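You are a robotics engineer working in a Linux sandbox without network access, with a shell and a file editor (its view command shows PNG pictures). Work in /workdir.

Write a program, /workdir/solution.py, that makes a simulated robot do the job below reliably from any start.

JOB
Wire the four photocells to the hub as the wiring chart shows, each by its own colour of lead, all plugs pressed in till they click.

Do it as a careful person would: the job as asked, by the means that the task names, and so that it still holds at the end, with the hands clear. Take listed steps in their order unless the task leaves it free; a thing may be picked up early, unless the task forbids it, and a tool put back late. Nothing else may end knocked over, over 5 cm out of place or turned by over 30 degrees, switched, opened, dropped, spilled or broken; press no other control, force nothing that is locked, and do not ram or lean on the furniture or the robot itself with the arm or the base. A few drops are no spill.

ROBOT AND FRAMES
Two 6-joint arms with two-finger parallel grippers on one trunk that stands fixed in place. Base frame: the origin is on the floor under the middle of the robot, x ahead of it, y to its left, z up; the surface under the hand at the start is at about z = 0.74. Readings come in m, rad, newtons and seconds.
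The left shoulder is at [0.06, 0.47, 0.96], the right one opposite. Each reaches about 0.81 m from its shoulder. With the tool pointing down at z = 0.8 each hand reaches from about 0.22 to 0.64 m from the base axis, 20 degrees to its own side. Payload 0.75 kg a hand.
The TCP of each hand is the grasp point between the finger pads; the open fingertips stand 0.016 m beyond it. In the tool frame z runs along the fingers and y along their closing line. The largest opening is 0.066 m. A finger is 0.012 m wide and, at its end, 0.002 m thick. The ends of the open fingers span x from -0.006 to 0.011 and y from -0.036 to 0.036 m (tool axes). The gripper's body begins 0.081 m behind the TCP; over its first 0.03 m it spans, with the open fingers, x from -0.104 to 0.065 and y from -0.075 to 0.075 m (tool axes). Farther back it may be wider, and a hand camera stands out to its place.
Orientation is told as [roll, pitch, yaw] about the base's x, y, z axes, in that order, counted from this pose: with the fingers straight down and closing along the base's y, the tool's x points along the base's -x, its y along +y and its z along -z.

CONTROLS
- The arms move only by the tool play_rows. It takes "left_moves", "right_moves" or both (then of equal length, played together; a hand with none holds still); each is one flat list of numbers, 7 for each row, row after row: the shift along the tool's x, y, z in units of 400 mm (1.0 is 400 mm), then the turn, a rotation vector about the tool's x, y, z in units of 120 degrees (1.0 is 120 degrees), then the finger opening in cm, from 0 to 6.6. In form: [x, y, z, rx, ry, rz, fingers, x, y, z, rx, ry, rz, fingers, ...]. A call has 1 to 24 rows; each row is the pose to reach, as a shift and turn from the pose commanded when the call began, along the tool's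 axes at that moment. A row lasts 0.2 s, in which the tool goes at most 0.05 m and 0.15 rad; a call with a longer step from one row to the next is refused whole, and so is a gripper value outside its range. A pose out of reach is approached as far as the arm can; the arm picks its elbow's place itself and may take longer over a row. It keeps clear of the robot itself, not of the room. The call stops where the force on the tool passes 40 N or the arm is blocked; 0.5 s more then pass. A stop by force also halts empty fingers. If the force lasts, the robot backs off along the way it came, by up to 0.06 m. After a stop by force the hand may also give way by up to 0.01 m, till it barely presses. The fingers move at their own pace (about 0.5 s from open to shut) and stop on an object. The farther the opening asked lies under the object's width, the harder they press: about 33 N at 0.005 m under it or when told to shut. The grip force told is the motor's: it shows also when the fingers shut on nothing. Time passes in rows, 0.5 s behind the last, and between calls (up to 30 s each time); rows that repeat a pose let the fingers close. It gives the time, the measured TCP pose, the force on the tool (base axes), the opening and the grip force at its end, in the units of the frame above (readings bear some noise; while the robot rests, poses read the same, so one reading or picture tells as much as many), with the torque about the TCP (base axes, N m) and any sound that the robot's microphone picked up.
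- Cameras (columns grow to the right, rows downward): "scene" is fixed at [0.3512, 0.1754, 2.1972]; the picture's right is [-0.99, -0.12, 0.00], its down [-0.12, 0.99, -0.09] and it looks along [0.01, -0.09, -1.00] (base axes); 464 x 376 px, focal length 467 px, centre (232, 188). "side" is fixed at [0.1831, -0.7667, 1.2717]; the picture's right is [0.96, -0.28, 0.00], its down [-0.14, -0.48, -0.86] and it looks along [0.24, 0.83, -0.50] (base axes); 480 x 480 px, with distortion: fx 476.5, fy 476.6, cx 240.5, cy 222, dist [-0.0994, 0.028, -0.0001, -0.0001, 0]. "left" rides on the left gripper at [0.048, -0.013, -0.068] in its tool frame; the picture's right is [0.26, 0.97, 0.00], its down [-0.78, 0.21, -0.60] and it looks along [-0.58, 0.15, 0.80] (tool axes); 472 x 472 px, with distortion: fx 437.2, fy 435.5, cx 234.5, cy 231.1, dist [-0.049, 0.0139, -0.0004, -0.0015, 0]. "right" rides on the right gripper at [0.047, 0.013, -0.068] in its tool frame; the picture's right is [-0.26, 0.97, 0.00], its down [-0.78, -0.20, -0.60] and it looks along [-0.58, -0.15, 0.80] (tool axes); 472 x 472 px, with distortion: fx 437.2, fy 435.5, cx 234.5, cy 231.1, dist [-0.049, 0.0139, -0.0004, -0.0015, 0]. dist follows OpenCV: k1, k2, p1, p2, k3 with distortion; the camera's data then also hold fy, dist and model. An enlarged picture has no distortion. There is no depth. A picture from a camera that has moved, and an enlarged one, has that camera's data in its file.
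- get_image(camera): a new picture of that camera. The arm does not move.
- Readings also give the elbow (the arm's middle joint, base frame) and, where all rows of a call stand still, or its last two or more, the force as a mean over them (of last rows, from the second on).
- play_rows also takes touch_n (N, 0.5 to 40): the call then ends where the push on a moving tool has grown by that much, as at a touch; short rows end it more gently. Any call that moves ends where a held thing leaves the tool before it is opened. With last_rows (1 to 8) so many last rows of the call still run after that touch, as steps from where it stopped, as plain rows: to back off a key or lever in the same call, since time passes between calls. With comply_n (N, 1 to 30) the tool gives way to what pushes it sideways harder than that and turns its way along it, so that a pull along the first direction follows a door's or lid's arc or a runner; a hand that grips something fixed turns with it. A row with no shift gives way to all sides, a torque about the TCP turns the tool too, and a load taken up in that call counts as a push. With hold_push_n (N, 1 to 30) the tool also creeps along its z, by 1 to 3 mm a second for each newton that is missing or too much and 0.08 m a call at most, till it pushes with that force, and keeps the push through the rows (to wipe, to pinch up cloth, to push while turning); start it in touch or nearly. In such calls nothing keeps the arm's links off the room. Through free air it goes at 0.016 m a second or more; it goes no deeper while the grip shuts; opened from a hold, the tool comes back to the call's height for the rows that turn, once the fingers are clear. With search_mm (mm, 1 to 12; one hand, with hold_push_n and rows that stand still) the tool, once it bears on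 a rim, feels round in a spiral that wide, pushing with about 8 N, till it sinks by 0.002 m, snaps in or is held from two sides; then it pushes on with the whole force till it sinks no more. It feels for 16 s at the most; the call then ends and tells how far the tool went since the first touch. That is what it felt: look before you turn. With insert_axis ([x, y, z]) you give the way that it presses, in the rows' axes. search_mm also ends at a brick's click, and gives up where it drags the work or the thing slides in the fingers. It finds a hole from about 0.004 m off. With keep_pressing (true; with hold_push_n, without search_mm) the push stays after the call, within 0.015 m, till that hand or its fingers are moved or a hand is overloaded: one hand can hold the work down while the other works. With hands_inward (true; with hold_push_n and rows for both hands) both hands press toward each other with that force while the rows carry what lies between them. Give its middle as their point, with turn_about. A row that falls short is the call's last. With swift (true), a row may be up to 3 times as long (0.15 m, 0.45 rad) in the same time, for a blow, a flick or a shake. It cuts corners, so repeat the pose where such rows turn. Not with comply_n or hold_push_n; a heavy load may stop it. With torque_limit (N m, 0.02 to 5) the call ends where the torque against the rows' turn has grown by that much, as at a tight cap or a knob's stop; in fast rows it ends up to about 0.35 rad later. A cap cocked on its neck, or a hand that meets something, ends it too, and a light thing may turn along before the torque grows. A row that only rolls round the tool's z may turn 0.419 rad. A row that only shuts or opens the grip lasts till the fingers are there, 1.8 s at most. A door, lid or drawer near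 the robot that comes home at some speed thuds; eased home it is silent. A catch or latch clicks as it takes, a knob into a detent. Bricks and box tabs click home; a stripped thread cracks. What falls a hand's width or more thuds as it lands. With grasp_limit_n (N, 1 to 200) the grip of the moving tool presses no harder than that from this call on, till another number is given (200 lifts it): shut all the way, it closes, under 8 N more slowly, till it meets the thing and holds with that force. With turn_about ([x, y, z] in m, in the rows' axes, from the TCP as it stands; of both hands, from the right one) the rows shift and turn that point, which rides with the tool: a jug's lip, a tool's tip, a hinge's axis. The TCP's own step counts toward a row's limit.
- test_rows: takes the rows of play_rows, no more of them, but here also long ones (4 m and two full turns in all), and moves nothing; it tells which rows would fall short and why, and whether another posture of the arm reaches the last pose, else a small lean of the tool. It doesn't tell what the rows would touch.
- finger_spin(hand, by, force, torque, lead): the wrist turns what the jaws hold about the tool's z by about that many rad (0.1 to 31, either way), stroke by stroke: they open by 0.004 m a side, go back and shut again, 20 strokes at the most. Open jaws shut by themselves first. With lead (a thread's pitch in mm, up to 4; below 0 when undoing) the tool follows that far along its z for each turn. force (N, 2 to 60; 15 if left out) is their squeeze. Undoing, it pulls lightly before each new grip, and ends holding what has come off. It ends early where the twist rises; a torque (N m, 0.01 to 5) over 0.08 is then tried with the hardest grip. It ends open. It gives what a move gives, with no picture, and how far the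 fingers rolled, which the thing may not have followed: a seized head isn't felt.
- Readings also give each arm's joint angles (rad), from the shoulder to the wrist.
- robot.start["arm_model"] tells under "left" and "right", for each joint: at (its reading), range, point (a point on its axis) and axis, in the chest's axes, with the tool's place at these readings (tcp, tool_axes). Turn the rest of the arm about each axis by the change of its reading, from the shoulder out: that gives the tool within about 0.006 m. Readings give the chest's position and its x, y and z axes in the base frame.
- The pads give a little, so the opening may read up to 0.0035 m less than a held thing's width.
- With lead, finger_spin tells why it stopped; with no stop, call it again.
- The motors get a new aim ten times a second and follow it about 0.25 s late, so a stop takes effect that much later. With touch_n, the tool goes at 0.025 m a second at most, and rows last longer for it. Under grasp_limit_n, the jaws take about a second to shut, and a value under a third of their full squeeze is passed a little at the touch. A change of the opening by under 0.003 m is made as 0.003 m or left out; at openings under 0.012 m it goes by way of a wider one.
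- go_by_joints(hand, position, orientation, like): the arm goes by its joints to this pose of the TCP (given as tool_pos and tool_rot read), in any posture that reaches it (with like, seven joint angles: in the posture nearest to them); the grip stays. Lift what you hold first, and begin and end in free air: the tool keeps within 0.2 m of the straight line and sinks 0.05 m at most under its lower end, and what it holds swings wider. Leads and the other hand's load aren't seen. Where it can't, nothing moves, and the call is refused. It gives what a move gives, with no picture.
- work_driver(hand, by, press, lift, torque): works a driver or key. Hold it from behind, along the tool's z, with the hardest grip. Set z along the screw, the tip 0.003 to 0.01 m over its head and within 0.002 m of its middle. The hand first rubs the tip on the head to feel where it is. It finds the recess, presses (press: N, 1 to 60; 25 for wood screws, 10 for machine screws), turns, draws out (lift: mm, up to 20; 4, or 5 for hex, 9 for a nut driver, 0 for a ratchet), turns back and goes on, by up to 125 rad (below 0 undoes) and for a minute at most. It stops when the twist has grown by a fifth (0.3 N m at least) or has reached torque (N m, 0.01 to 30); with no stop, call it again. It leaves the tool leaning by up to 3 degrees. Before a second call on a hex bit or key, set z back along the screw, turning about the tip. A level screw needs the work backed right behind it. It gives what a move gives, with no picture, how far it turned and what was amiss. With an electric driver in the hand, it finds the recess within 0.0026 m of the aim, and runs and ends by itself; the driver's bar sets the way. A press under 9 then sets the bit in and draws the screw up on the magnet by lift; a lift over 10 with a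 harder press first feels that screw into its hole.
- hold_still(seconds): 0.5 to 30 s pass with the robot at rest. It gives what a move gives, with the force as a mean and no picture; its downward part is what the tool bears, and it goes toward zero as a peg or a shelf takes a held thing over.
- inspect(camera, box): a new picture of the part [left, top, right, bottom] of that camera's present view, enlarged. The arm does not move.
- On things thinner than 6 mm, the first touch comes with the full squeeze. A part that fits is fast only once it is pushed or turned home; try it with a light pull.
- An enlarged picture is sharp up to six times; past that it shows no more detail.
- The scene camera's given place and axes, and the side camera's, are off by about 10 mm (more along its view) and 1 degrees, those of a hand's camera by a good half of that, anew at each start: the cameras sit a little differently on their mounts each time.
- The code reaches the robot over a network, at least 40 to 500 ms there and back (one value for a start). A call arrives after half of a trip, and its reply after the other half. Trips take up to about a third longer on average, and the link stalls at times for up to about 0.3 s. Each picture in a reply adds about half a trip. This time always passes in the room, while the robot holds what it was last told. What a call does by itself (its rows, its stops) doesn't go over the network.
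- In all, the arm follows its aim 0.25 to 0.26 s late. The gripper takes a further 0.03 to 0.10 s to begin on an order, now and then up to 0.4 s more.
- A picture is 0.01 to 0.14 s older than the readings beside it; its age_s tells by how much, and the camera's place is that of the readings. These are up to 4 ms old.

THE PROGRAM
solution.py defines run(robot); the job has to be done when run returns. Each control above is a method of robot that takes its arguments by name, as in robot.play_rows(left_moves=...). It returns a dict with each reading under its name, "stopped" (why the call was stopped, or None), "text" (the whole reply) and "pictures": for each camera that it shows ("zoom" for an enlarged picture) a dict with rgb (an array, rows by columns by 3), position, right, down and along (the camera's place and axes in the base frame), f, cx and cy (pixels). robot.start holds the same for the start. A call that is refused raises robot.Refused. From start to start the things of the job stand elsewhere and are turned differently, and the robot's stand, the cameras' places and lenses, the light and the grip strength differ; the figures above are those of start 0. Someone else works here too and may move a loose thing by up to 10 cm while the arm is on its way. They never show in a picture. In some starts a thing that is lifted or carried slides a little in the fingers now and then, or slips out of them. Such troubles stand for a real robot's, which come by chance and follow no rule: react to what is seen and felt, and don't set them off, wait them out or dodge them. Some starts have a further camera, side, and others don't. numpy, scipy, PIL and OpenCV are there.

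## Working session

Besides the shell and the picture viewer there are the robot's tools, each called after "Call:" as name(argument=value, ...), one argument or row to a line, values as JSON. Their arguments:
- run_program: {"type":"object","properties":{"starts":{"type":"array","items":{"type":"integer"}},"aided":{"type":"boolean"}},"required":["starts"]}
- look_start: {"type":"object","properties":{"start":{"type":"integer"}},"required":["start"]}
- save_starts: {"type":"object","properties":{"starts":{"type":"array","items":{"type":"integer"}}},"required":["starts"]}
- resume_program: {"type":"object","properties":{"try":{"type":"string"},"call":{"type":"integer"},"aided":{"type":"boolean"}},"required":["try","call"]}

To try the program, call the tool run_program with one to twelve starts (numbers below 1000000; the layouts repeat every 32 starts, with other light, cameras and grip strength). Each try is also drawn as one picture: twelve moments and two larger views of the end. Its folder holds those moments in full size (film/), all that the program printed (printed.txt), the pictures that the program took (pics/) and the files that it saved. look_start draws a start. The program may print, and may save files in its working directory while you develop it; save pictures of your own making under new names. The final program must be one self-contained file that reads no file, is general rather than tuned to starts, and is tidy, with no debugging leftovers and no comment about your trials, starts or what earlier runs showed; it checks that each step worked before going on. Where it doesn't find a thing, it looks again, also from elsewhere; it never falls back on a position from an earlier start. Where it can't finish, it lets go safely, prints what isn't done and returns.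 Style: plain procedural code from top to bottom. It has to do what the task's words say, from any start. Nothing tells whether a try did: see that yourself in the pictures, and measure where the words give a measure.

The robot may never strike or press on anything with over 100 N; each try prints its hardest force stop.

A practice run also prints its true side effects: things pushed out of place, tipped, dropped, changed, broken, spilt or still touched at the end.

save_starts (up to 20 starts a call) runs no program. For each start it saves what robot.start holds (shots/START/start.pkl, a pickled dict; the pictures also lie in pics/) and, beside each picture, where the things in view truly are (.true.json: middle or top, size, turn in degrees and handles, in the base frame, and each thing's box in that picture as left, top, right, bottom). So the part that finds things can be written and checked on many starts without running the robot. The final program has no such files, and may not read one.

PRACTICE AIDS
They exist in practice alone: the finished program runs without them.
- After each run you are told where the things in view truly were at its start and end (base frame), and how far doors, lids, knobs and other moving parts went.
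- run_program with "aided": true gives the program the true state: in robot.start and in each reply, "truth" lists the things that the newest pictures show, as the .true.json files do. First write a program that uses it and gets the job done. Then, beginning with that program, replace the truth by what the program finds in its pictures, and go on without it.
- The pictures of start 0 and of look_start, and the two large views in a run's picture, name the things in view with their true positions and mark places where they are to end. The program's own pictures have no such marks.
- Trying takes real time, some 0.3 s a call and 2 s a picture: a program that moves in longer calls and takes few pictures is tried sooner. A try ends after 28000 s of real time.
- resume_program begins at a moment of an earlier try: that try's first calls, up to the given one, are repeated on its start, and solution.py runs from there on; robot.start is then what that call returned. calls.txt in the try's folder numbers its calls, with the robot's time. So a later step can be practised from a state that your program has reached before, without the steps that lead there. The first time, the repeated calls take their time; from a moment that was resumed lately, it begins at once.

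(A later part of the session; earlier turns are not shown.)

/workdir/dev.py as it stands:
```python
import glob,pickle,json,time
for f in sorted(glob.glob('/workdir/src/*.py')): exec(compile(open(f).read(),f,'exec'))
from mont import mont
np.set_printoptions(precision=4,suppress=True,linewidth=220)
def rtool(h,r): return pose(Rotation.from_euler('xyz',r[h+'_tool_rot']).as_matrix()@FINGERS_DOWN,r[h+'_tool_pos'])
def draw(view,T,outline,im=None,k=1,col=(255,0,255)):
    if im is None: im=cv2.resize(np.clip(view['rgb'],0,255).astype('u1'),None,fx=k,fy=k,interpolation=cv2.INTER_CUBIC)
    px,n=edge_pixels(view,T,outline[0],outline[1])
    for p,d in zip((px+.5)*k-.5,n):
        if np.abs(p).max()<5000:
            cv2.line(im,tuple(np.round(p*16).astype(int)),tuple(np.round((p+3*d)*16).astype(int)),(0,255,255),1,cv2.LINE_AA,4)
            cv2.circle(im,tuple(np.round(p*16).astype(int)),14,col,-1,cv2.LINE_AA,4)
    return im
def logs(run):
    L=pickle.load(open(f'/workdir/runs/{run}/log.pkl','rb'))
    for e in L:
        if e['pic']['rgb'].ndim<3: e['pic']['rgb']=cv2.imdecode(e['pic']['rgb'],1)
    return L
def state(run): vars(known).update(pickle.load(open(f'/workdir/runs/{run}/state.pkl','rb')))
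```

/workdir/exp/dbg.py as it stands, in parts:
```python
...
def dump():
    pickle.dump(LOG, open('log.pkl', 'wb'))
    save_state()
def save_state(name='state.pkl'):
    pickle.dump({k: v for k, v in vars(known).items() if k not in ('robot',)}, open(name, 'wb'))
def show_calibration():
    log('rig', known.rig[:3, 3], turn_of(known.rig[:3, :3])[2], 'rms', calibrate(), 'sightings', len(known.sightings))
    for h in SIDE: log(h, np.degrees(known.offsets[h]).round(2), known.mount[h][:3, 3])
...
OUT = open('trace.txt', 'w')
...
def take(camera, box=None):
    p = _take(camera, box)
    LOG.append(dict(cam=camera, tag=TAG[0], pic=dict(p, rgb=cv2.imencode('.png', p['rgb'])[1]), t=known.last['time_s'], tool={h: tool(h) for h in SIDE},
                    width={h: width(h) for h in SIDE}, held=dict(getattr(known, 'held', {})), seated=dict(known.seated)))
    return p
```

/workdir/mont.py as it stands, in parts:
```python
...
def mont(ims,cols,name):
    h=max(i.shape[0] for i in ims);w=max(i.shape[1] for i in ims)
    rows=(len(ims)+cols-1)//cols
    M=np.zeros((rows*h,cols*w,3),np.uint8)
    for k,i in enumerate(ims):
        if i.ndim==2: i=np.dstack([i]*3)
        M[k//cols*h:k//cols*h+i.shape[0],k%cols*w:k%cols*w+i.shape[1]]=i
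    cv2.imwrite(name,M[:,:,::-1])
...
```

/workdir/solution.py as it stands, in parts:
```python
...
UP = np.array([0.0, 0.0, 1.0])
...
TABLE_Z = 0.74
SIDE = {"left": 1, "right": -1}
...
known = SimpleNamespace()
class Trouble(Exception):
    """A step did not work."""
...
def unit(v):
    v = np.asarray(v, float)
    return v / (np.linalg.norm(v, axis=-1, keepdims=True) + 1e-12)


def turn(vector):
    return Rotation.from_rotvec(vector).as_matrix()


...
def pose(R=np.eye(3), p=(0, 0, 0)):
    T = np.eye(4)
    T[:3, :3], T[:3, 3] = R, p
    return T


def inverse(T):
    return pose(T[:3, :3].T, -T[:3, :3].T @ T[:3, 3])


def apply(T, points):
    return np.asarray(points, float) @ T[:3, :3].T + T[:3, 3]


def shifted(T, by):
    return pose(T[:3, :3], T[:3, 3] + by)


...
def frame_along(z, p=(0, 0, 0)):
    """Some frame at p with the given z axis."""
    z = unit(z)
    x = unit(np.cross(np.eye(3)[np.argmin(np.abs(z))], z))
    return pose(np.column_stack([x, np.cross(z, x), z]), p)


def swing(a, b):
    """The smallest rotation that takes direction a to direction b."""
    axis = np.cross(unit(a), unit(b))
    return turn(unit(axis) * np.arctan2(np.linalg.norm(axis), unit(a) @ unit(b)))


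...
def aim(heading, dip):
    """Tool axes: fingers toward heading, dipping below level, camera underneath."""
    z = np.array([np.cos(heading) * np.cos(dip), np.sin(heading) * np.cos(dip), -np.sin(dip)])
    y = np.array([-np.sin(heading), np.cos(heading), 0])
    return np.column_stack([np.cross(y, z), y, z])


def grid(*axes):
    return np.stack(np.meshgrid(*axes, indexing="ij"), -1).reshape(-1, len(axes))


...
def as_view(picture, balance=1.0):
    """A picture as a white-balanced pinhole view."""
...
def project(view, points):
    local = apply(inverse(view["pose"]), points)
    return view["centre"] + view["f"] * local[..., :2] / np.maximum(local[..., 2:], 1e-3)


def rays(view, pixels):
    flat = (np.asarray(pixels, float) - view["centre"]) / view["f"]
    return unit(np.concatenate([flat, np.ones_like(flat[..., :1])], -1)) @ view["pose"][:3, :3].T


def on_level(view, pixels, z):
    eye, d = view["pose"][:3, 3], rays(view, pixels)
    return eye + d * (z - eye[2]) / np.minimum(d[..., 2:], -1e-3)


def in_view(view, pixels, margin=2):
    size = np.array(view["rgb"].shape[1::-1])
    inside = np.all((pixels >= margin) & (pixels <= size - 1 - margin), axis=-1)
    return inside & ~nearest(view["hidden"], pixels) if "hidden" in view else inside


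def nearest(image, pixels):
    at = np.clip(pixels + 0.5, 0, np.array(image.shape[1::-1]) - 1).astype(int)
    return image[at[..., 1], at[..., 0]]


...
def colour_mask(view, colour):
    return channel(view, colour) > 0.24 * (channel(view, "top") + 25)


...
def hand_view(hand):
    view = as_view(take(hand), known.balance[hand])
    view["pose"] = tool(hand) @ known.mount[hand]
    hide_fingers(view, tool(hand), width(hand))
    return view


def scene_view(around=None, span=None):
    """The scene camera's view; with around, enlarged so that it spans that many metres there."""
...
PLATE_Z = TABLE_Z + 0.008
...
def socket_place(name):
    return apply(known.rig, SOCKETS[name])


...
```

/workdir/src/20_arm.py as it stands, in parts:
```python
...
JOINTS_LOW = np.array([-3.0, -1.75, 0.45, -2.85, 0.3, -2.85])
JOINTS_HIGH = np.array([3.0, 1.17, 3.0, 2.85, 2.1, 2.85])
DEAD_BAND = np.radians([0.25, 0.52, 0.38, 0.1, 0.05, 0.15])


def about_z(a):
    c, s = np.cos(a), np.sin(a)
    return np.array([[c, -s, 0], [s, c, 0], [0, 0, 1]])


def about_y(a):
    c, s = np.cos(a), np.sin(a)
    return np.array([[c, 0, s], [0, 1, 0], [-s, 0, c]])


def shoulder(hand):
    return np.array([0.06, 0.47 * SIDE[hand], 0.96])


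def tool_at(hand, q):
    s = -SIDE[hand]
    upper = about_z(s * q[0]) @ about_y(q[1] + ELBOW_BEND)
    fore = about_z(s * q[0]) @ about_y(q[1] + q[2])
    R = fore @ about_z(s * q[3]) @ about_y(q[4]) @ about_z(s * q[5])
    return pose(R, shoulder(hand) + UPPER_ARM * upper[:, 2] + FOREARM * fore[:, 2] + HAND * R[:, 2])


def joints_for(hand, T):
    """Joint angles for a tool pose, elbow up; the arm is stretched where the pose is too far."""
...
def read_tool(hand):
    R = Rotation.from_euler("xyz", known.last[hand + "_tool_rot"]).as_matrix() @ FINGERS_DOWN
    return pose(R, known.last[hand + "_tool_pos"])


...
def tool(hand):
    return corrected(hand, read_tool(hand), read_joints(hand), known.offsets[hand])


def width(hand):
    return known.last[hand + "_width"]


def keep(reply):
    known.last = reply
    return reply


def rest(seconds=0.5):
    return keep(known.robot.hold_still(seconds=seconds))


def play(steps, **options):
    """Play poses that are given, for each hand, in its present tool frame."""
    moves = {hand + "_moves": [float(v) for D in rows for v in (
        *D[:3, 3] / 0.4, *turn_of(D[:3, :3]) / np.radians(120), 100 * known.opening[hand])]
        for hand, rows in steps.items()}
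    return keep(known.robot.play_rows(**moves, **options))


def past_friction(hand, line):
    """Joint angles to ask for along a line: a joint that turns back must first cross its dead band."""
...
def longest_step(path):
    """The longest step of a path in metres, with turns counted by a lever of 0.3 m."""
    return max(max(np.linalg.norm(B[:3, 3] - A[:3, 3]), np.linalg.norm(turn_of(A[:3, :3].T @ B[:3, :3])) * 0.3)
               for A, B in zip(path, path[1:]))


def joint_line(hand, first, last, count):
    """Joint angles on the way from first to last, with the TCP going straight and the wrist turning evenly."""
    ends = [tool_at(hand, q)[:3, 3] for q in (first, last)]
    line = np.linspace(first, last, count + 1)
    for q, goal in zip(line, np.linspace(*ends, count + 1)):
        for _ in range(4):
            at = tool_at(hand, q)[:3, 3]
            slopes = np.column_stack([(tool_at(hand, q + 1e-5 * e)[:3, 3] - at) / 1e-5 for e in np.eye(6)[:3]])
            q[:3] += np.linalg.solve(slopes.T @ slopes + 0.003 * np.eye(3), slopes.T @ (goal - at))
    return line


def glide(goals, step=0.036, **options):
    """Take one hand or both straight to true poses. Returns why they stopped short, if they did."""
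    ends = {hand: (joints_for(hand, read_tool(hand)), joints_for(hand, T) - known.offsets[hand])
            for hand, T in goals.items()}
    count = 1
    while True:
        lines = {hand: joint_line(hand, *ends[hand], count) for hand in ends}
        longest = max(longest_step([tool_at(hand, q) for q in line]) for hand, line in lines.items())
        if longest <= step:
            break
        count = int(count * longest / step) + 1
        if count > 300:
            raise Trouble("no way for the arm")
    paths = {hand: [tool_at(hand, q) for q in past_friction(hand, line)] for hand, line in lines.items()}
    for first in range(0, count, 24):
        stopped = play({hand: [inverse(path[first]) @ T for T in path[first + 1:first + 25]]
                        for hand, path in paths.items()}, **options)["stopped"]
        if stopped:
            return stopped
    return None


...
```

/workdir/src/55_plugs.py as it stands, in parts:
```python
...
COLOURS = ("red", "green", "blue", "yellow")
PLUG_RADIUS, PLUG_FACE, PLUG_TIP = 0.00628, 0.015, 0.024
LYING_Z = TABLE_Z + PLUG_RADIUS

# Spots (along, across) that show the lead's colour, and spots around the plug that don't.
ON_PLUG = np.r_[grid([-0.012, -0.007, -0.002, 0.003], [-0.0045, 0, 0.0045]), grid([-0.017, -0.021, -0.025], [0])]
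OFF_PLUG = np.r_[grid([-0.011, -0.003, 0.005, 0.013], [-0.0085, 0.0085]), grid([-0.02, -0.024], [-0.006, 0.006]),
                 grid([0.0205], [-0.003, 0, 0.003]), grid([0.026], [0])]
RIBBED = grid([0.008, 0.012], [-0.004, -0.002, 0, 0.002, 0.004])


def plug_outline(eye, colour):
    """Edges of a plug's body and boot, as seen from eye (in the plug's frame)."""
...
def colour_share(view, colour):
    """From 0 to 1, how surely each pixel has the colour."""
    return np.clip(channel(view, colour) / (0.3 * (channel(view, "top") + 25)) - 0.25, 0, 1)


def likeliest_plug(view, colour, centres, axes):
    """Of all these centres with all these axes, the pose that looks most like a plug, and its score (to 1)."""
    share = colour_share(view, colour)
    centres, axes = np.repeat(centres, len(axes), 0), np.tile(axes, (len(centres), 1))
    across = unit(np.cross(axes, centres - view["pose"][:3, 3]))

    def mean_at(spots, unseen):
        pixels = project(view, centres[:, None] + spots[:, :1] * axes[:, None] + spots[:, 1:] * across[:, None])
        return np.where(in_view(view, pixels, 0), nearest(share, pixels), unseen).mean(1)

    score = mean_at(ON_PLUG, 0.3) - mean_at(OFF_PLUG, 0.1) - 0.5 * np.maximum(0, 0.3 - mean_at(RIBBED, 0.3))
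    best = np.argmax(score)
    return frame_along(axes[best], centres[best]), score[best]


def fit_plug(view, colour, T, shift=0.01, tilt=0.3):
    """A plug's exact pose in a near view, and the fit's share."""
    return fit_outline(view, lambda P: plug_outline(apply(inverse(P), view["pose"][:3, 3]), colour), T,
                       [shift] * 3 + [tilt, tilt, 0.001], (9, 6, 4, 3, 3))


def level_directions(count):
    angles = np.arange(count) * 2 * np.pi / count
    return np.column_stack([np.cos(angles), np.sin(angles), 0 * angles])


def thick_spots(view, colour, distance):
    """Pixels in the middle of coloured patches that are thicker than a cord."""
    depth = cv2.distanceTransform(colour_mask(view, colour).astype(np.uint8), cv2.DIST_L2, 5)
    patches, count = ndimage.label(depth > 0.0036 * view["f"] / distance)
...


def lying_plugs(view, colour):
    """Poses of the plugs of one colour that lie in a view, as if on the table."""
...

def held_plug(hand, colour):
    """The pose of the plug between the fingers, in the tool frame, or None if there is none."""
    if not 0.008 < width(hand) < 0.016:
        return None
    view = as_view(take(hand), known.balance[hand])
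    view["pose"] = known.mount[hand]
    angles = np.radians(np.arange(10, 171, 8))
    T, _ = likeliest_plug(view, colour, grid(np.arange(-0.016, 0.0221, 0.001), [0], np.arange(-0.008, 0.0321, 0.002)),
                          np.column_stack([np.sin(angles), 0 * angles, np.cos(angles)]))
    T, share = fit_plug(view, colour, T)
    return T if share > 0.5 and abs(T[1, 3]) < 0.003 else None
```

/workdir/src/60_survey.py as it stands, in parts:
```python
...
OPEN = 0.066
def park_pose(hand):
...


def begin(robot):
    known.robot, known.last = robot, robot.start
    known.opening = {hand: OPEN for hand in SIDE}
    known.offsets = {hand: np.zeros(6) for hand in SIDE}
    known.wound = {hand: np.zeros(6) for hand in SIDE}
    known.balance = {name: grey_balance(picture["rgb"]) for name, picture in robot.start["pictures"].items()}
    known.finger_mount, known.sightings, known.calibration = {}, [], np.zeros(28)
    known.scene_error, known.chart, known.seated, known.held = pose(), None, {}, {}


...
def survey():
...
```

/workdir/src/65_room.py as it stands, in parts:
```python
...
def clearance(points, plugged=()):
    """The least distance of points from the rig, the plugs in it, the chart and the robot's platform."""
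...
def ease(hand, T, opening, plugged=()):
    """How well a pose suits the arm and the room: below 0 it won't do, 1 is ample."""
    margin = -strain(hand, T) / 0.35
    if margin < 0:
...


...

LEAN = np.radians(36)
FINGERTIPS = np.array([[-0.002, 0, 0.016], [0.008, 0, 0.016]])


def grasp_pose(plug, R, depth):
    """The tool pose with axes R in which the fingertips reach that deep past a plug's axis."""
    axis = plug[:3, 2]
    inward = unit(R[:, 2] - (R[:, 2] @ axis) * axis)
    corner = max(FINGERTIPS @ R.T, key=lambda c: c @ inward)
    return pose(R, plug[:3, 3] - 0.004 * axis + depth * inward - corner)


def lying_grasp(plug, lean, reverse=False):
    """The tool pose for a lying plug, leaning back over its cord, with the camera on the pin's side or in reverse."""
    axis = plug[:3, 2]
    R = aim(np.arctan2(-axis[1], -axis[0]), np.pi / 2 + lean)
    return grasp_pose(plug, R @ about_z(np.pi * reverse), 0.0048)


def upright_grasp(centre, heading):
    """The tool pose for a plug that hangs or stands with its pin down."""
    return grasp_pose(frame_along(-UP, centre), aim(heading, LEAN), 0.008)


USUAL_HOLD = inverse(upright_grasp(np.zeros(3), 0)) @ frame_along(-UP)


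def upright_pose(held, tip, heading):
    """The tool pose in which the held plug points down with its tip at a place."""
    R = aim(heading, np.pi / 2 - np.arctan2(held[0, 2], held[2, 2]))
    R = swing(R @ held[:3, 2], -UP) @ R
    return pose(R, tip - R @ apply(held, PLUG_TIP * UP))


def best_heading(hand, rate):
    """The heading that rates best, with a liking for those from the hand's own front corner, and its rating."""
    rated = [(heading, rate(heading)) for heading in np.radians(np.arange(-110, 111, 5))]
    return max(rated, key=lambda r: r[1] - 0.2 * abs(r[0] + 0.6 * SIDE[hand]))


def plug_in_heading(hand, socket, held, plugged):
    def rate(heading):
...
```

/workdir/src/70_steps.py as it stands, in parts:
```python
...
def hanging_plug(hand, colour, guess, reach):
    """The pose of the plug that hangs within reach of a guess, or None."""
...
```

View /workdir/tmp/a.png

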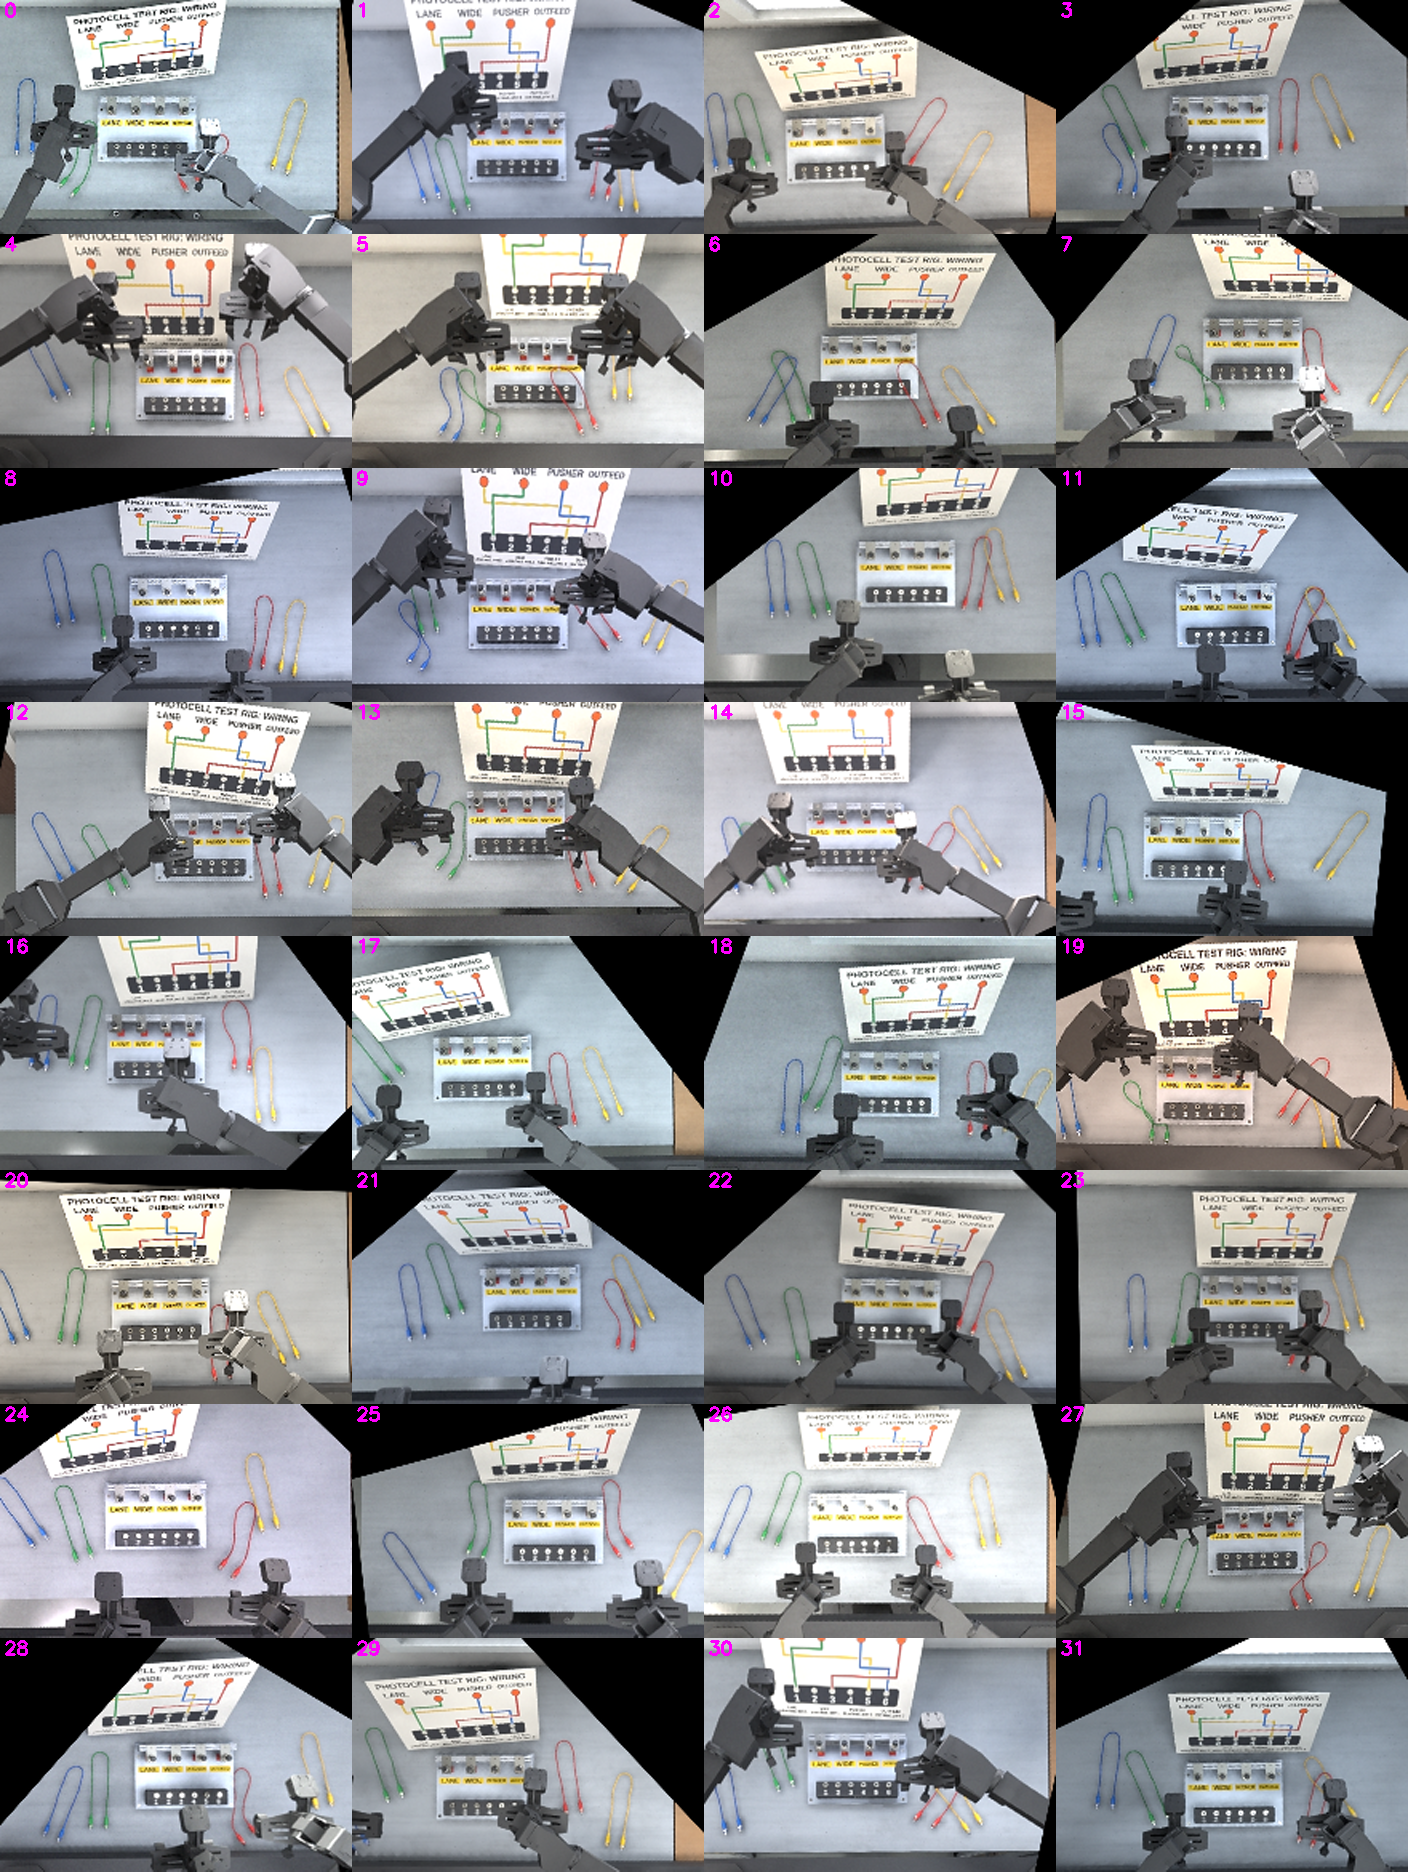

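```bash
cd /workdir && cp -r src tmp/src_v2 && python - <<'E'
import re
def sub(f,a,b):
    s=open(f).read(); assert a in s,(f,a); open(f,'w').write(s.replace(a,b))
sub('src/20_arm.py','''DEAD_BAND = np.radians([0.25, 0.52, 0.38, 0.1, 0.05, 0.15])
''','''DEAD_BAND = np.radians([0.25, 0.52, 0.38, 0.1, 0.05, 0.15])
STIFFNESS = np.array([44, 225, 200, 42, 40, 7.0])  # N m for each rad that a joint is held off its aim
''')
sub('src/20_arm.py','''    known.last = reply
    return reply''','''    known.last = reply
    known.clicks += "snap" in str(reply.get("heard"))
    return reply''')
sub('src/20_arm.py','''def joint_line(hand''','''def slopes_of(hand, q, point=(0, 0, 0)):
    """How a point of the tool moves with each joint (3 by 6)."""
    at = apply(tool_at(hand, q), point)
    return np.column_stack([(apply(tool_at(hand, q + 1e-5 * e), point) - at) / 1e-5 for e in np.eye(6)])


def joint_line(hand''')
sub('src/20_arm.py','''            at = tool_at(hand, q)[:3, 3]
            slopes = np.column_stack([(tool_at(hand, q + 1e-5 * e)[:3, 3] - at) / 1e-5 for e in np.eye(6)[:3]])
            q[:3] += np.linalg.solve(slopes.T @ slopes + 0.003 * np.eye(3), slopes.T @ (goal - at))''','''            slopes, miss = slopes_of(hand, q)[:, :3], goal - tool_at(hand, q)[:3, 3]
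            q[:3] += np.linalg.solve(slopes.T @ slopes + 0.003 * np.eye(3), slopes.T @ miss)''')
s=open('src/20_arm.py').read()
s=s[:s.index('def glide(')]+'''def glide(goals, step=0.036):
    """Take one hand or both straight to true poses."""
    ends = {hand: (joints_for(hand, read_tool(hand)), joints_for(hand, T) - known.offsets[hand])
            for hand, T in goals.items()}
    count = 1
    while True:
        lines = {hand: joint_line(hand, *ends[hand], count) for hand in ends}
        longest = max(longest_step([tool_at(hand, q) for q in line]) for hand, line in lines.items())
        if longest <= step:
            break
        count = int(count * longest / step) + 1
        if count > 300:
            raise Trouble("no way for the arm")
    paths = {hand: [tool_at(hand, q) for q in past_friction(hand, line)] for hand, line in lines.items()}
    for first in range(0, count, 24):
        stopped = play({hand: [inverse(path[first]) @ T for T in path[first + 1:first + 25]]
                        for hand, path in paths.items()})["stopped"]
        if stopped:
            raise Trouble(stopped)


def move(hand, T, step=0.036):
    glide({hand: T}, step)


def move_by(hand, shift, step=0.036):
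    move(hand, shifted(tool(hand), shift), step)


def settle(hand, T, within=0.0012, tries=4):
    """Correct the hand's place till it lies at T; the joints' friction holds it off."""
    for _ in range(tries):
        if np.linalg.norm(T[:3, 3] - tool(hand)[:3, 3]) < within:
            break
        move(hand, T, 0.025)
    if np.linalg.norm(T[:3, 3] - tool(hand)[:3, 3]) > 0.008:
        raise Trouble(f"the {hand} hand does not get to its place")


def strain(hand, T):
    """How far a pose lies outside the joints' easy range (below 0: inside), in rad."""
    q = joints_for(hand, T)
    return np.max([JOINTS_LOW - q, q - JOINTS_HIGH])


def set_fingers(hand, opening):
    known.opening[hand] = opening
    play({hand: [pose()]})


def bear_on(hand, point, forces, done):
    """Push a point of the tool straight down (below 0: pull it up) with one force after the other till done(force).

    The joints are springs, so each is asked past its place by its share of the load;
    a plain move of the tool would push sideways as well.
    """
    start = asked = joints_for(hand, read_tool(hand))
    per_newton = -slopes_of(hand, start, point)[2] / STIFFNESS

    def ask(q, rows):
        reply = play({hand: [inverse(tool_at(hand, asked)) @ tool_at(hand, on_way)
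                             for on_way in np.linspace(asked, q, rows + 1)[[*range(1, rows + 1), -1]]]})
        if reply["stopped"]:
            raise Trouble(reply["stopped"])
        return q

    for force in forces:
        asked = ask(start + force * per_newton, 2)
        if done(force):
            break
    ask(joints_for(hand, read_tool(hand)), 4)
    known.wound[hand] = np.zeros(6)
'''
open('src/20_arm.py','w').write(s)

s=open('src/55_plugs.py').read()
s=s.replace('0.00628, 0.015, 0.024','0.00628, 0.015, 0.025')
a=s.index('def likeliest_plug'); b=s.index('def fit_plug')
s=s[:a]+'''def values_at(view, image, centres, axes, spots, unseen):
    """An image's values at spots (along, across) around each of some centres with their axes."""
    across = unit(np.cross(axes, centres - view["pose"][:3, 3]))
    pixels = project(view, centres[:, None] + spots[:, :1] * axes[:, None] + spots[:, 1:] * across[:, None])
    return np.where(in_view(view, pixels, 0), nearest(image, pixels), unseen)


def likeliest_plug(view, colour, centres, axes):
    """Of all these centres with all these axes, the pose that looks most like a plug, and its score (to 1)."""
    share = colour_share(view, colour)
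    centres, axes = np.repeat(centres, len(axes), 0), np.tile(axes, (len(centres), 1))
    on, off, ribbed = [values_at(view, share, centres, axes, spots, unseen).mean(1)
                       for spots, unseen in ((ON_PLUG, 0.3), (OFF_PLUG, 0.1), (RIBBED, 0.3))]
    score = on - off - 0.5 * np.maximum(0, 0.3 - ribbed)
    best = np.argmax(score)
    return frame_along(axes[best], centres[best]), score[best]


'''+s[b:]
a=s.index('def held_plug')
s=s[:a]+'''def hanging_plug(view, colour, guess, reach):
    """The pose of the plug that hangs within reach of a guess, or None."""
    eye, span, best = view["pose"][:3, 3], np.arange(-0.006, 0.0061, 0.002), (None, 0.5)
    distance = np.linalg.norm(guess - eye)
    for spot in thick_spots(view, colour, distance + reach):
        ray = rays(view, spot)
        places = eye + np.linspace(max(0.05, distance - reach), distance + reach, 15)[:, None] * ray
        places = places[np.linalg.norm(places - guess, axis=1) < reach + 0.006]
        if len(places):
            centres = (places[:, None] + grid(span, 2 * span, [0]) @ view["pose"][:3, :3].T).reshape(-1, 3)
            axes = np.array([turn(lean * ray) @ -UP for lean in np.arange(-0.6, 0.61, 0.2)])
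            best = max(best, likeliest_plug(view, colour, centres, axes), key=lambda found: found[1])
    if best[0] is None:
        return None
    T, share = fit_plug(view, colour, best[0])
    log("hanging", T[:3, 3], T[:3, 2], best[1], share)  #D
    return T if share > 0.5 else None


def lying_cords(view, colour):
    """Frames (z along the cord) of places where a cord of one colour lies with no other cord or plug beside it."""
    depth = cv2.distanceTransform(colour_mask(view, colour).astype(np.uint8), cv2.DIST_L2, 5)
    ridge = np.argwhere((depth > 0.9) & (depth >= ndimage.maximum_filter(depth, 3) - 0.3))[:, ::-1]
    places = on_level(view, ridge, CORD_Z)
    places = places[np.unique(np.round(places / 0.004), axis=0, return_index=True)[1]]
    places = places[np.all((places > WORKTOP[0]) & (places < WORKTOP[1]), axis=1)]
    if not len(places):
        return []
    share, directions = colour_share(view, colour), level_directions(48)[:24]
    on = np.array([values_at(view, share, places, np.tile(d, (len(places), 1)), ON_CORD, 0).mean(1)
                   for d in directions])
    doubled = np.exp(2j * np.arange(24) * np.pi / 24) @ on ** 4
    axes = np.column_stack([np.cos(np.angle(doubled) / 2), np.sin(np.angle(doubled) / 2), np.zeros(len(places))])
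    any_lead = np.max([colour_share(view, name) for name in COLOURS], axis=0)
    alone = values_at(view, any_lead, places, axes, BESIDE_CORD, 0).max(1) < 0.5
    return [frame_along(axis, place) for axis, place, good in zip(axes, places, alone & (on.max(0) > 0.6)) if good]


def held_plug(hand, colour):
    """The pose of the plug between the fingers, in the tool frame."""
    held = known.held[hand]
    view = dict(known.lens[hand], pose=known.mount[hand])  #D
    u = np.clip(project(view, apply(held, [0, 0, 0.002])), 130, 340)  #D
    TAG[0] = "held " + colour; take(hand); take(hand, [*(u - 130), *(u + 130)]); TAG[0] = ""  #D
    return held
'''
s=s.replace('''LYING_Z = TABLE_Z + PLUG_RADIUS
''','''LYING_Z, CORD_Z = TABLE_Z + PLUG_RADIUS, TABLE_Z + 0.0025
WORKTOP = ([0.15, -0.75, 0], [0.75, 0.75, 1])
''')
s=s.replace('''0.002, 0.004])
''','''0.002, 0.004])
ON_CORD = grid(np.arange(-0.01, 0.0101, 0.002), [0])
BESIDE_CORD = grid(np.arange(-0.009, 0.0091, 0.003), [-0.016, -0.013, -0.01, -0.007, 0.007, 0.01, 0.013, 0.016])
''',1)
open('src/55_plugs.py','w').write(s)

sub('src/60_survey.py','''    known.scene_error, known.chart, known.seated, known.held = pose(), None, {}, {}''','''    known.lens = {name: as_view(picture) for name, picture in robot.start["pictures"].items()}
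    known.scene_error, known.chart, known.seated, known.clicks = pose(), None, {}, 0
    known.grip, known.held = {hand: None for hand in SIDE}, {}''')

s=open('src/65_room.py').read()
s=s[:s.index('LEAN = np.radians(36)')]+'''FINGERTIPS = np.array([[-0.002, 0, 0.016], [0.008, 0, 0.016]])
HANDOVER = np.array([0.32, 0, 0.975])

# A lead is held by a plug, by its neck (the cord just behind a plug) or anywhere on its cord.
# For each: how far behind the plug's middle, how far past it the fingertips reach, and the fingers' lean.
GRIPS = {"plug": (0.004, 0.008, np.radians(36)), "neck": (0.055, 0.012, np.radians(15))}
NECK = GRIPS["neck"][0]


def grasp_pose(place, axis, R, depth):
    """The tool pose with axes R in which the fingertips reach that deep past a place on a plug or cord."""
    inward = unit(R[:, 2] - (R[:, 2] @ axis) * axis)
    corner = max(FINGERTIPS @ R.T, key=lambda c: c @ inward)
    return pose(R, place + depth * inward - corner)


def lying_grasp(cord, lean):
    """The tool pose for a cord on the table, with the camera on the side to which the cord's z points."""
    axis = cord[:3, 2]
    R = aim(np.arctan2(-axis[1], -axis[0]), np.pi / 2 + lean)
    return grasp_pose(cord[:3, 3], axis, R, cord[2, 3] - TABLE_Z)


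def hanging_grasp(plug, heading, grip):
    """The tool pose for a plug with its pin more or less down, or for its neck."""
    behind, depth, lean = GRIPS[grip]
    axis = plug[:3, 2] if grip == "plug" else unit(plug[:3, 2] - 0.3 * UP)
    R = swing(-UP, axis) @ aim(heading, lean)
    R = R @ about_y(min(0, np.radians(40) + np.arcsin(R[2, 2])))  # any steeper, the gripper would meet the cord
    return grasp_pose(plug[:3, 3] - behind * axis, axis, R, depth)


USUAL_HOLD = inverse(hanging_grasp(frame_along(-UP), 0, "plug")) @ frame_along(-UP)


def upright_pose(held, tip, heading):
    """The tool pose in which the held plug points down with its tip at a place."""
    R = aim(heading, np.pi / 2 - np.arctan2(held[0, 2], held[2, 2]))
    R = swing(R @ held[:3, 2], -UP) @ R
    return pose(R, tip - R @ apply(held, PLUG_TIP * UP))


def best_heading(hand, rate, inward=0.6):
    """The heading that rates best, with a liking for one turned that far inward, and its rating."""
    rated = [(heading, rate(heading)) for heading in np.radians(np.arange(-110, 111, 5))]
    return max(rated, key=lambda r: r[1] - 0.2 * abs(r[0] + inward * SIDE[hand]))


def plug_in_heading(hand, socket, held, plugged):
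    def rate(heading):
        home = upright_pose(held, socket_place(socket) - 0.01 * UP, heading)
        return min(ease(hand, home, 0.024, plugged), -strain(hand, shifted(home, 0.1 * UP)) / 0.25)

    return best_heading(hand, rate)


def carrying_pose(hand, place):
    """The tool pose in which a hand holds a lead out at a place for the other hand."""
    def at(heading):
        return pose(aim(heading, GRIPS["neck"][2]), place)

    bearing = abs(np.arctan2(*(place - shoulder(hand))[1::-1]))
    return at(best_heading(hand, lambda h: min(1, -strain(hand, at(h)) / 0.35), max(1.2, bearing + 0.35))[0])
'''
open('src/65_room.py','w').write(s)

open('src/70_steps.py','w').write('''

# ---------------------------------------------------------------- handling leads

def other(hand):
    return "right" if hand == "left" else "left"


def rise(hand, z):
    if tool(hand)[2, 3] < z - 0.01:
        move_by(hand, (z - tool(hand)[2, 3]) * UP)


def backed_off(T, back, up=0.0):
    return shifted(T, up * UP - back * T[:3, 2])


def park(hand):
    rise(hand, 0.98)
    known.opening[hand] = OPEN
    move(hand, park_pose(hand))


def let_go(hand, opening=0.03):
    """Open the fingers and draw them off the lead."""
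    known.grip[hand] = None
    set_fingers(hand, opening)
    move(hand, backed_off(tool(hand), 0.07), 0.02)


def check_grip(hand):
    """Make sure that a hand still has what it took."""
    log("grip", hand, known.grip[hand], width(hand), known.last[hand + "_grip_force"])  #D
    if known.grip[hand] == "plug" and width(hand) < 0.008:
        known.grip[hand] = None
        raise Trouble(f"the {hand} hand has lost the lead")


def close_on(hand, thing, grip):
    """Shut the fingers on a plug or cord, which they bring to the middle between them."""
    set_fingers(hand, 0)
    seen = inverse(tool(hand)) @ thing
    known.grip[hand] = grip
    known.held[hand] = frame_along(seen[:3, 2] * [1, 0, 1], seen[:3, 3] * [1, 0, 1])
    check_grip(hand)


def ways_to_pick(view, colour, hands):
    """(rating, hand, grip, cord, lean) for the ways in which a lead in a view can be taken off the table."""
    cords = [T for T in lying_cords(view, colour) if clearance(T[None, :3, 3]) > 0.004]
    places = [("cord", frame_along(s * T[:3, 2], T[:3, 3])) for T in cords[::3] for s in (1, -1)]
    for plug in lying_plugs(view, colour) if cords else []:
        behind = [T for T in cords if np.linalg.norm(T[:3, 3] - apply(plug, -NECK * UP)) < 0.018]
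        if behind:
            T = min(behind, key=lambda T: abs(np.linalg.norm(T[:3, 3] - plug[:3, 3]) - NECK))
            places.append(("neck", frame_along(np.sign(T[:3, 2] @ plug[:3, 2]) * T[:3, 2], T[:3, 3])))
    ways = []
    for grip, cord in places:
        for hand in hands:
            for lean in np.radians([15, 0, 30]):
                grasp = lying_grasp(cord, lean)
                room = min(ease(hand, grasp, 0.024, known.seated), -strain(hand, shifted(grasp, 0.1 * UP)) / 0.2)
                if room > 0.1:
                    ways.append((room + (grip == "neck") - abs(lean - 0.26), hand, grip, cord, lean))
                if room > 0.9:
                    break
    return ways


def find_lead(colour):
    """The best way to pick up a lead that the scene camera shows."""
    ways = [way for y in (0.42, 0, -0.42)
            for way in ways_to_pick(scene_view(np.array([0.4, y, TABLE_Z]), 0.55), colour, SIDE)]
    if not ways:
        raise Trouble(f"the {colour} lead is not in view")
    return max(ways, key=lambda way: way[0])


def pick_up(colour, way):
    """Take a lead off the table by its cord."""
    _, hand, grip, cord, lean = way
    log("pick", hand, grip, cord[:3, 3], cord[:3, 2], lean, way[0])  #D
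    look = shifted(lying_grasp(cord, lean), 0.045 * cord[:3, 2] + 0.09 * UP)
    known.opening[hand] = OPEN
    move(hand, shifted(look, 0.1 * UP))
    move(hand, look)
    ways = ways_to_pick(hand_view(hand), colour, [hand])
    if not ways:
        raise Trouble(f"the {colour} lead is no longer where it was")
    _, hand, grip, cord, lean = max(ways, key=lambda w: w[0] - 5 * np.linalg.norm(w[3][:3, 2:] - cord[:3, 2:]))
    log("pick", hand, grip, cord[:3, 3], cord[:3, 2], lean)  #D
    grasp = lying_grasp(cord, lean)
    known.opening[hand] = 0.022
    move(hand, shifted(grasp, 0.07 * UP))
    settle(hand, shifted(grasp, 0.012 * UP), 0.002, 3)
    for depth in (0, 0.002):
        move(hand, shifted(grasp, -depth * UP), 0.005)
        log("pick error", tool(hand)[:3, 3] - grasp[:3, 3], known.last[hand + "_ft_force"])  #D
    close_on(hand, cord, grip)
    move_by(hand, 0.06 * UP, 0.015)
    snap(hand, tag="picked")  #D
    check_grip(hand)


def take_from(hand, colour, guess, reach, grip, bring):
    """Take a plug, or its neck, that the other hand brings to hang near a guess. Tells whether it was seen."""
    plug = frame_along(-UP, guess)
    heading, _ = best_heading(hand, lambda h: min(
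        ease(hand, backed_off(hanging_grasp(plug, h, grip), back), OPEN, known.seated) for back in (0, 0.1)))
    forward = about_z(heading)[:, 0]
    known.opening[hand] = OPEN
    rise(hand, 0.95)
    move(hand, shifted(hanging_grasp(plug, heading, "plug"), 0.02 * UP - (0.06 + reach) * forward))
    for holding in bring:
        move(other(hand), holding, 0.025)
        rest(1.5)
        check_grip(other(hand))
        plug = hanging_plug(hand_view(hand), colour, guess, reach)
        if plug is not None:
            break
    else:
        raise Trouble(f"no {colour} plug hangs in view")
    known.opening[hand] = 0.044
    for back in (0.045, 0.022, 0.022, 0.022):
        settle(hand, shifted(hanging_grasp(plug, heading, "plug"), -back * forward), 0.003, 2)
        before, plug = plug, hanging_plug(hand_view(hand), colour, plug[:3, 3], 0.025)
        if plug is None:
            raise Trouble(f"the hanging {colour} plug is out of sight")
        if back < 0.03 and np.linalg.norm(plug[:3, 3] - before[:3, 3]) < 0.003:
            break
    grasp = hanging_grasp(plug, heading, grip)
    if grip == "neck":
        move(hand, shifted(grasp, -0.03 * forward))
    settle(hand, grasp, 0.0015, 3)
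    snap(hand, tag="to close")  #D
    close_on(hand, plug, grip)


def take_far_end(hand, colour, grip):
    """The other hand lifts the lead till its far plug hangs free, and this hand takes that end."""
    holder = other(hand)
    drops = {"plug": [0.365], "neck": [0.33], "cord": [0.33, 0.26, 0.19]}[known.grip[holder]]
    rise(holder, 0.95)
    move(holder, carrying_pose(holder, np.array([0.33, tool(holder)[1, 3], HANDOVER[2] + drops[0]])))
    take_from(hand, colour, HANDOVER, 0.075, grip,
              [carrying_pose(holder, HANDOVER + [-0.02, 0.05 * SIDE[holder], drop]) for drop in drops])
    move_by(holder, -0.05 * UP)


def take_near_end(hand, colour, socket):
    """Take the plug at whose neck the other hand holds a lead that already sits in a socket."""
    away = (HANDOVER - socket_place(socket)) * [1, 1, 0]
    place = socket_place(socket) + unit(away) * min(0.19, np.linalg.norm(away))
    place[2] = HANDOVER[2]
    carrying = carrying_pose(other(hand), place + NECK * UP)
    take_from(hand, colour, place, 0.035, "plug", [backed_off(carrying, 0.004)])


def plug_in(hand, colour, socket):
    """Press the held plug into a socket till it clicks; the other hand follows if it holds the lead too."""
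    held, place, helper = held_plug(hand, colour), socket_place(socket), other(hand)
    heading, rating = plug_in_heading(hand, socket, held, known.seated)
    log("plug in", hand, socket, np.degrees(heading), rating, held[:3, 3], held[:3, 2])  #D
    goals = {hand: upright_pose(held, place * [1, 1, 0] + (PLATE_Z + 0.17) * UP, heading)}
    if known.grip[helper]:
        goals[helper] = carrying_pose(helper, place * [1, 1, 0] + [-0.06, 0.18 * SIDE[helper], 1.03])
    glide(goals, 0.025)
    move(hand, upright_pose(held, place + 0.025 * UP, heading), 0.015)
    check_grip(hand)
    held = held_plug(hand, colour)
    tip = apply(held, PLUG_TIP * UP)
    move(hand, upright_pose(held, place + 0.011 * UP, heading))
    settle(hand, upright_pose(held, place + 0.005 * UP, heading), 0.001, 4)
    log("tip error", apply(tool(hand), tip) - place)  #D
    look(hand, place, socket)  #D
    for height in (0.001, -0.003):
        move(hand, upright_pose(held, place + height * UP, heading), 0.002)
        log("tip error", apply(tool(hand), tip) - place, known.last[hand + "_ft_force"])  #D
    clicks = known.clicks

    def done(force):
        depth = place[2] - apply(tool(hand), tip)[2]
        log("  press", force, (1e3 * (apply(tool(hand), tip) - place)).round(1), known.last[hand + "_ft_force"], known.last.get("heard"))  #D
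        return known.clicks > clicks or depth > 0.014

    bear_on(hand, tip, np.arange(3, 25, 2.5), done)
    look(hand, place, socket + " end")  #D
    if known.clicks == clicks:
        bear_on(hand, tip, [-4, -8], lambda _: apply(tool(hand), tip)[2] > place[2])
        move_by(hand, 0.03 * UP, 0.01)
        raise Trouble(f"the {colour} plug did not click into {socket}")
    known.seated[socket] = colour
    let_go(hand, 0.024)


def choose_hand(sockets, picker):
    """The hand that is to plug in both ends: if it reaches them well, the one that does not pick the lead up."""
    def rate(hand):
        return min(plug_in_heading(hand, socket, USUAL_HOLD, [*known.seated, *sockets[:k]])[1]
                   for k, socket in enumerate(sockets))

    log("hands", {hand: rate(hand) for hand in SIDE})  #D
    return max(SIDE, key=lambda hand: rate(hand) + 0.3 * (hand != picker))


def next_step(hand, colour, sockets):
    """Do the next thing for a lead, going by what the hands hold and what is plugged in."""
    helper, empty = other(hand), [socket for socket in sockets if socket not in known.seated]
    mine, theirs = known.grip[hand], known.grip[helper]
    log("STEP", colour, hand, mine, theirs, empty)  #D
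    if mine == "plug" and len(empty) == 1:
        plug_in(hand, colour, empty[0])
    elif mine == "plug" and theirs == "neck":
        plug_in(hand, colour, empty[0])
    elif mine and theirs:
        let_go(helper if mine == "plug" else hand)
    elif mine:
        take_far_end(helper, colour, "neck")
    elif theirs and len(empty) == 1:
        take_near_end(hand, colour, sockets[0])
        let_go(helper)
        park(helper)
    elif theirs:
        take_far_end(hand, colour, "plug")
    elif len(empty) == 1:
        raise Trouble("unplug")
    else:
        pick_up(colour, find_lead(colour))


def wire(colour, sockets):
    """Join two sockets with the lead of one colour."""
    way = find_lead(colour)
    hand, troubles = choose_hand(sockets, way[1]), 0
    while not all(socket in known.seated for socket in sockets):
        try:
            next_step(hand, colour, sockets)
        except Trouble as trouble:
            log("TROUBLE", trouble)  #D
            troubles += 1
            if troubles > 1:
                raise
    park(hand)
''')
E
cat > build.sh <<'E'
#!/bin/sh
# ./build.sh            -> final solution.py from src/ (lines ending in #D are dropped)
# ./build.sh exp/x.py   -> src/ + debugging helpers + experiment
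cd /workdir
if [ $# -eq 0 ]; then cat src/*.py | grep -v '#D$' > solution.py; else cat src/*.py exp/dbg.py "$@" > solution.py; fi
python -c "import ast;ast.parse(open('solution.py').read())"; wc -l solution.py
E
cat >> exp/dbg.py <<'E'
def snap(cam, tag=''):
    TAG[0]=tag; take(cam); TAG[0]=''
def look(h,place,tag):
    u=np.clip(project(dict(known.lens[h],pose=tool(h)@known.mount[h]),place+0.006*UP),80,390)
    TAG[0]='look '+tag; take(h,[*(u-80),*(u+80)]); TAG[0]=''
def shot(tag,span=0.45):
    TAG[0]='shot '+tag; scene_view(apply(known.rig,[0.05,0,0]),span); TAG[0]=''
E
cat > exp/e10.py <<'E'
CHART=dict(red=('OUTFEED','port 3'),green=('WIDE','port 1'),blue=('PUSHER','port 6'),yellow=('LANE','port 5'))
def run(robot):
    begin(robot); survey(); show_calibration(); save_state('state0.pkl')
    try:
        for colour,sockets in CHART.items():
            wire(colour,sockets); shot(colour)
    except Exception as e:
        import traceback; traceback.print_exc(file=OUT); print('FAILED',repr(e))
    finally:
        dump()
E
cat >> dev.py <<'E'
def log(*a): print(*a)
TAG=['']
E
cat > tmp/t.py <<'E'
exec(open('dev.py').read())
ims=[]
for run in ('014_start0','014_start2','014_start9'):
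    vars(known).update(pickle.load(open(f'runs/{run}/state0.pkl','rb')));L=logs(run)
    E=[e for e in L if e['cam']=='scene' and e['t']>50][:2]
    for e in E:
        v=as_view(e['pic'],known.balance['scene']); v['pose']=known.scene_error@v['pose']; im=np.clip(v['rgb'],0,255).astype('u1')
        for c in COLOURS:
            t=time.time(); W=ways_to_pick(v,c,SIDE); print(run,c,len(W),round(time.time()-t,2),[(round(w[0],2),w[1],w[2],w[3][:2,3].round(3).tolist(),round(w[4],2)) for w in sorted(W,key=lambda w:-w[0])[:2]])
            for w in W:
                a,b=project(v,apply(w[3],[[0,0,0],[0,0,.008]])).astype(int); cv2.line(im,tuple(a),tuple(b),(255,0,255) if w[2]=='cord' else (0,0,0),1 if w[2]=='cord' else 3)
        ims.append(im)
mont(ims,3,'tmp/a.png')
print(USUAL_HOLD)
E
python tmp/t.py
```

```text
Traceback (most recent call last):
  File "/workdir/tmp/t.py", line 5, in <module>
    E=[e for e in L if e['cam']=='scene' and e['t']>50][:2]
                                             ~^^^^^
KeyError: 't'
```

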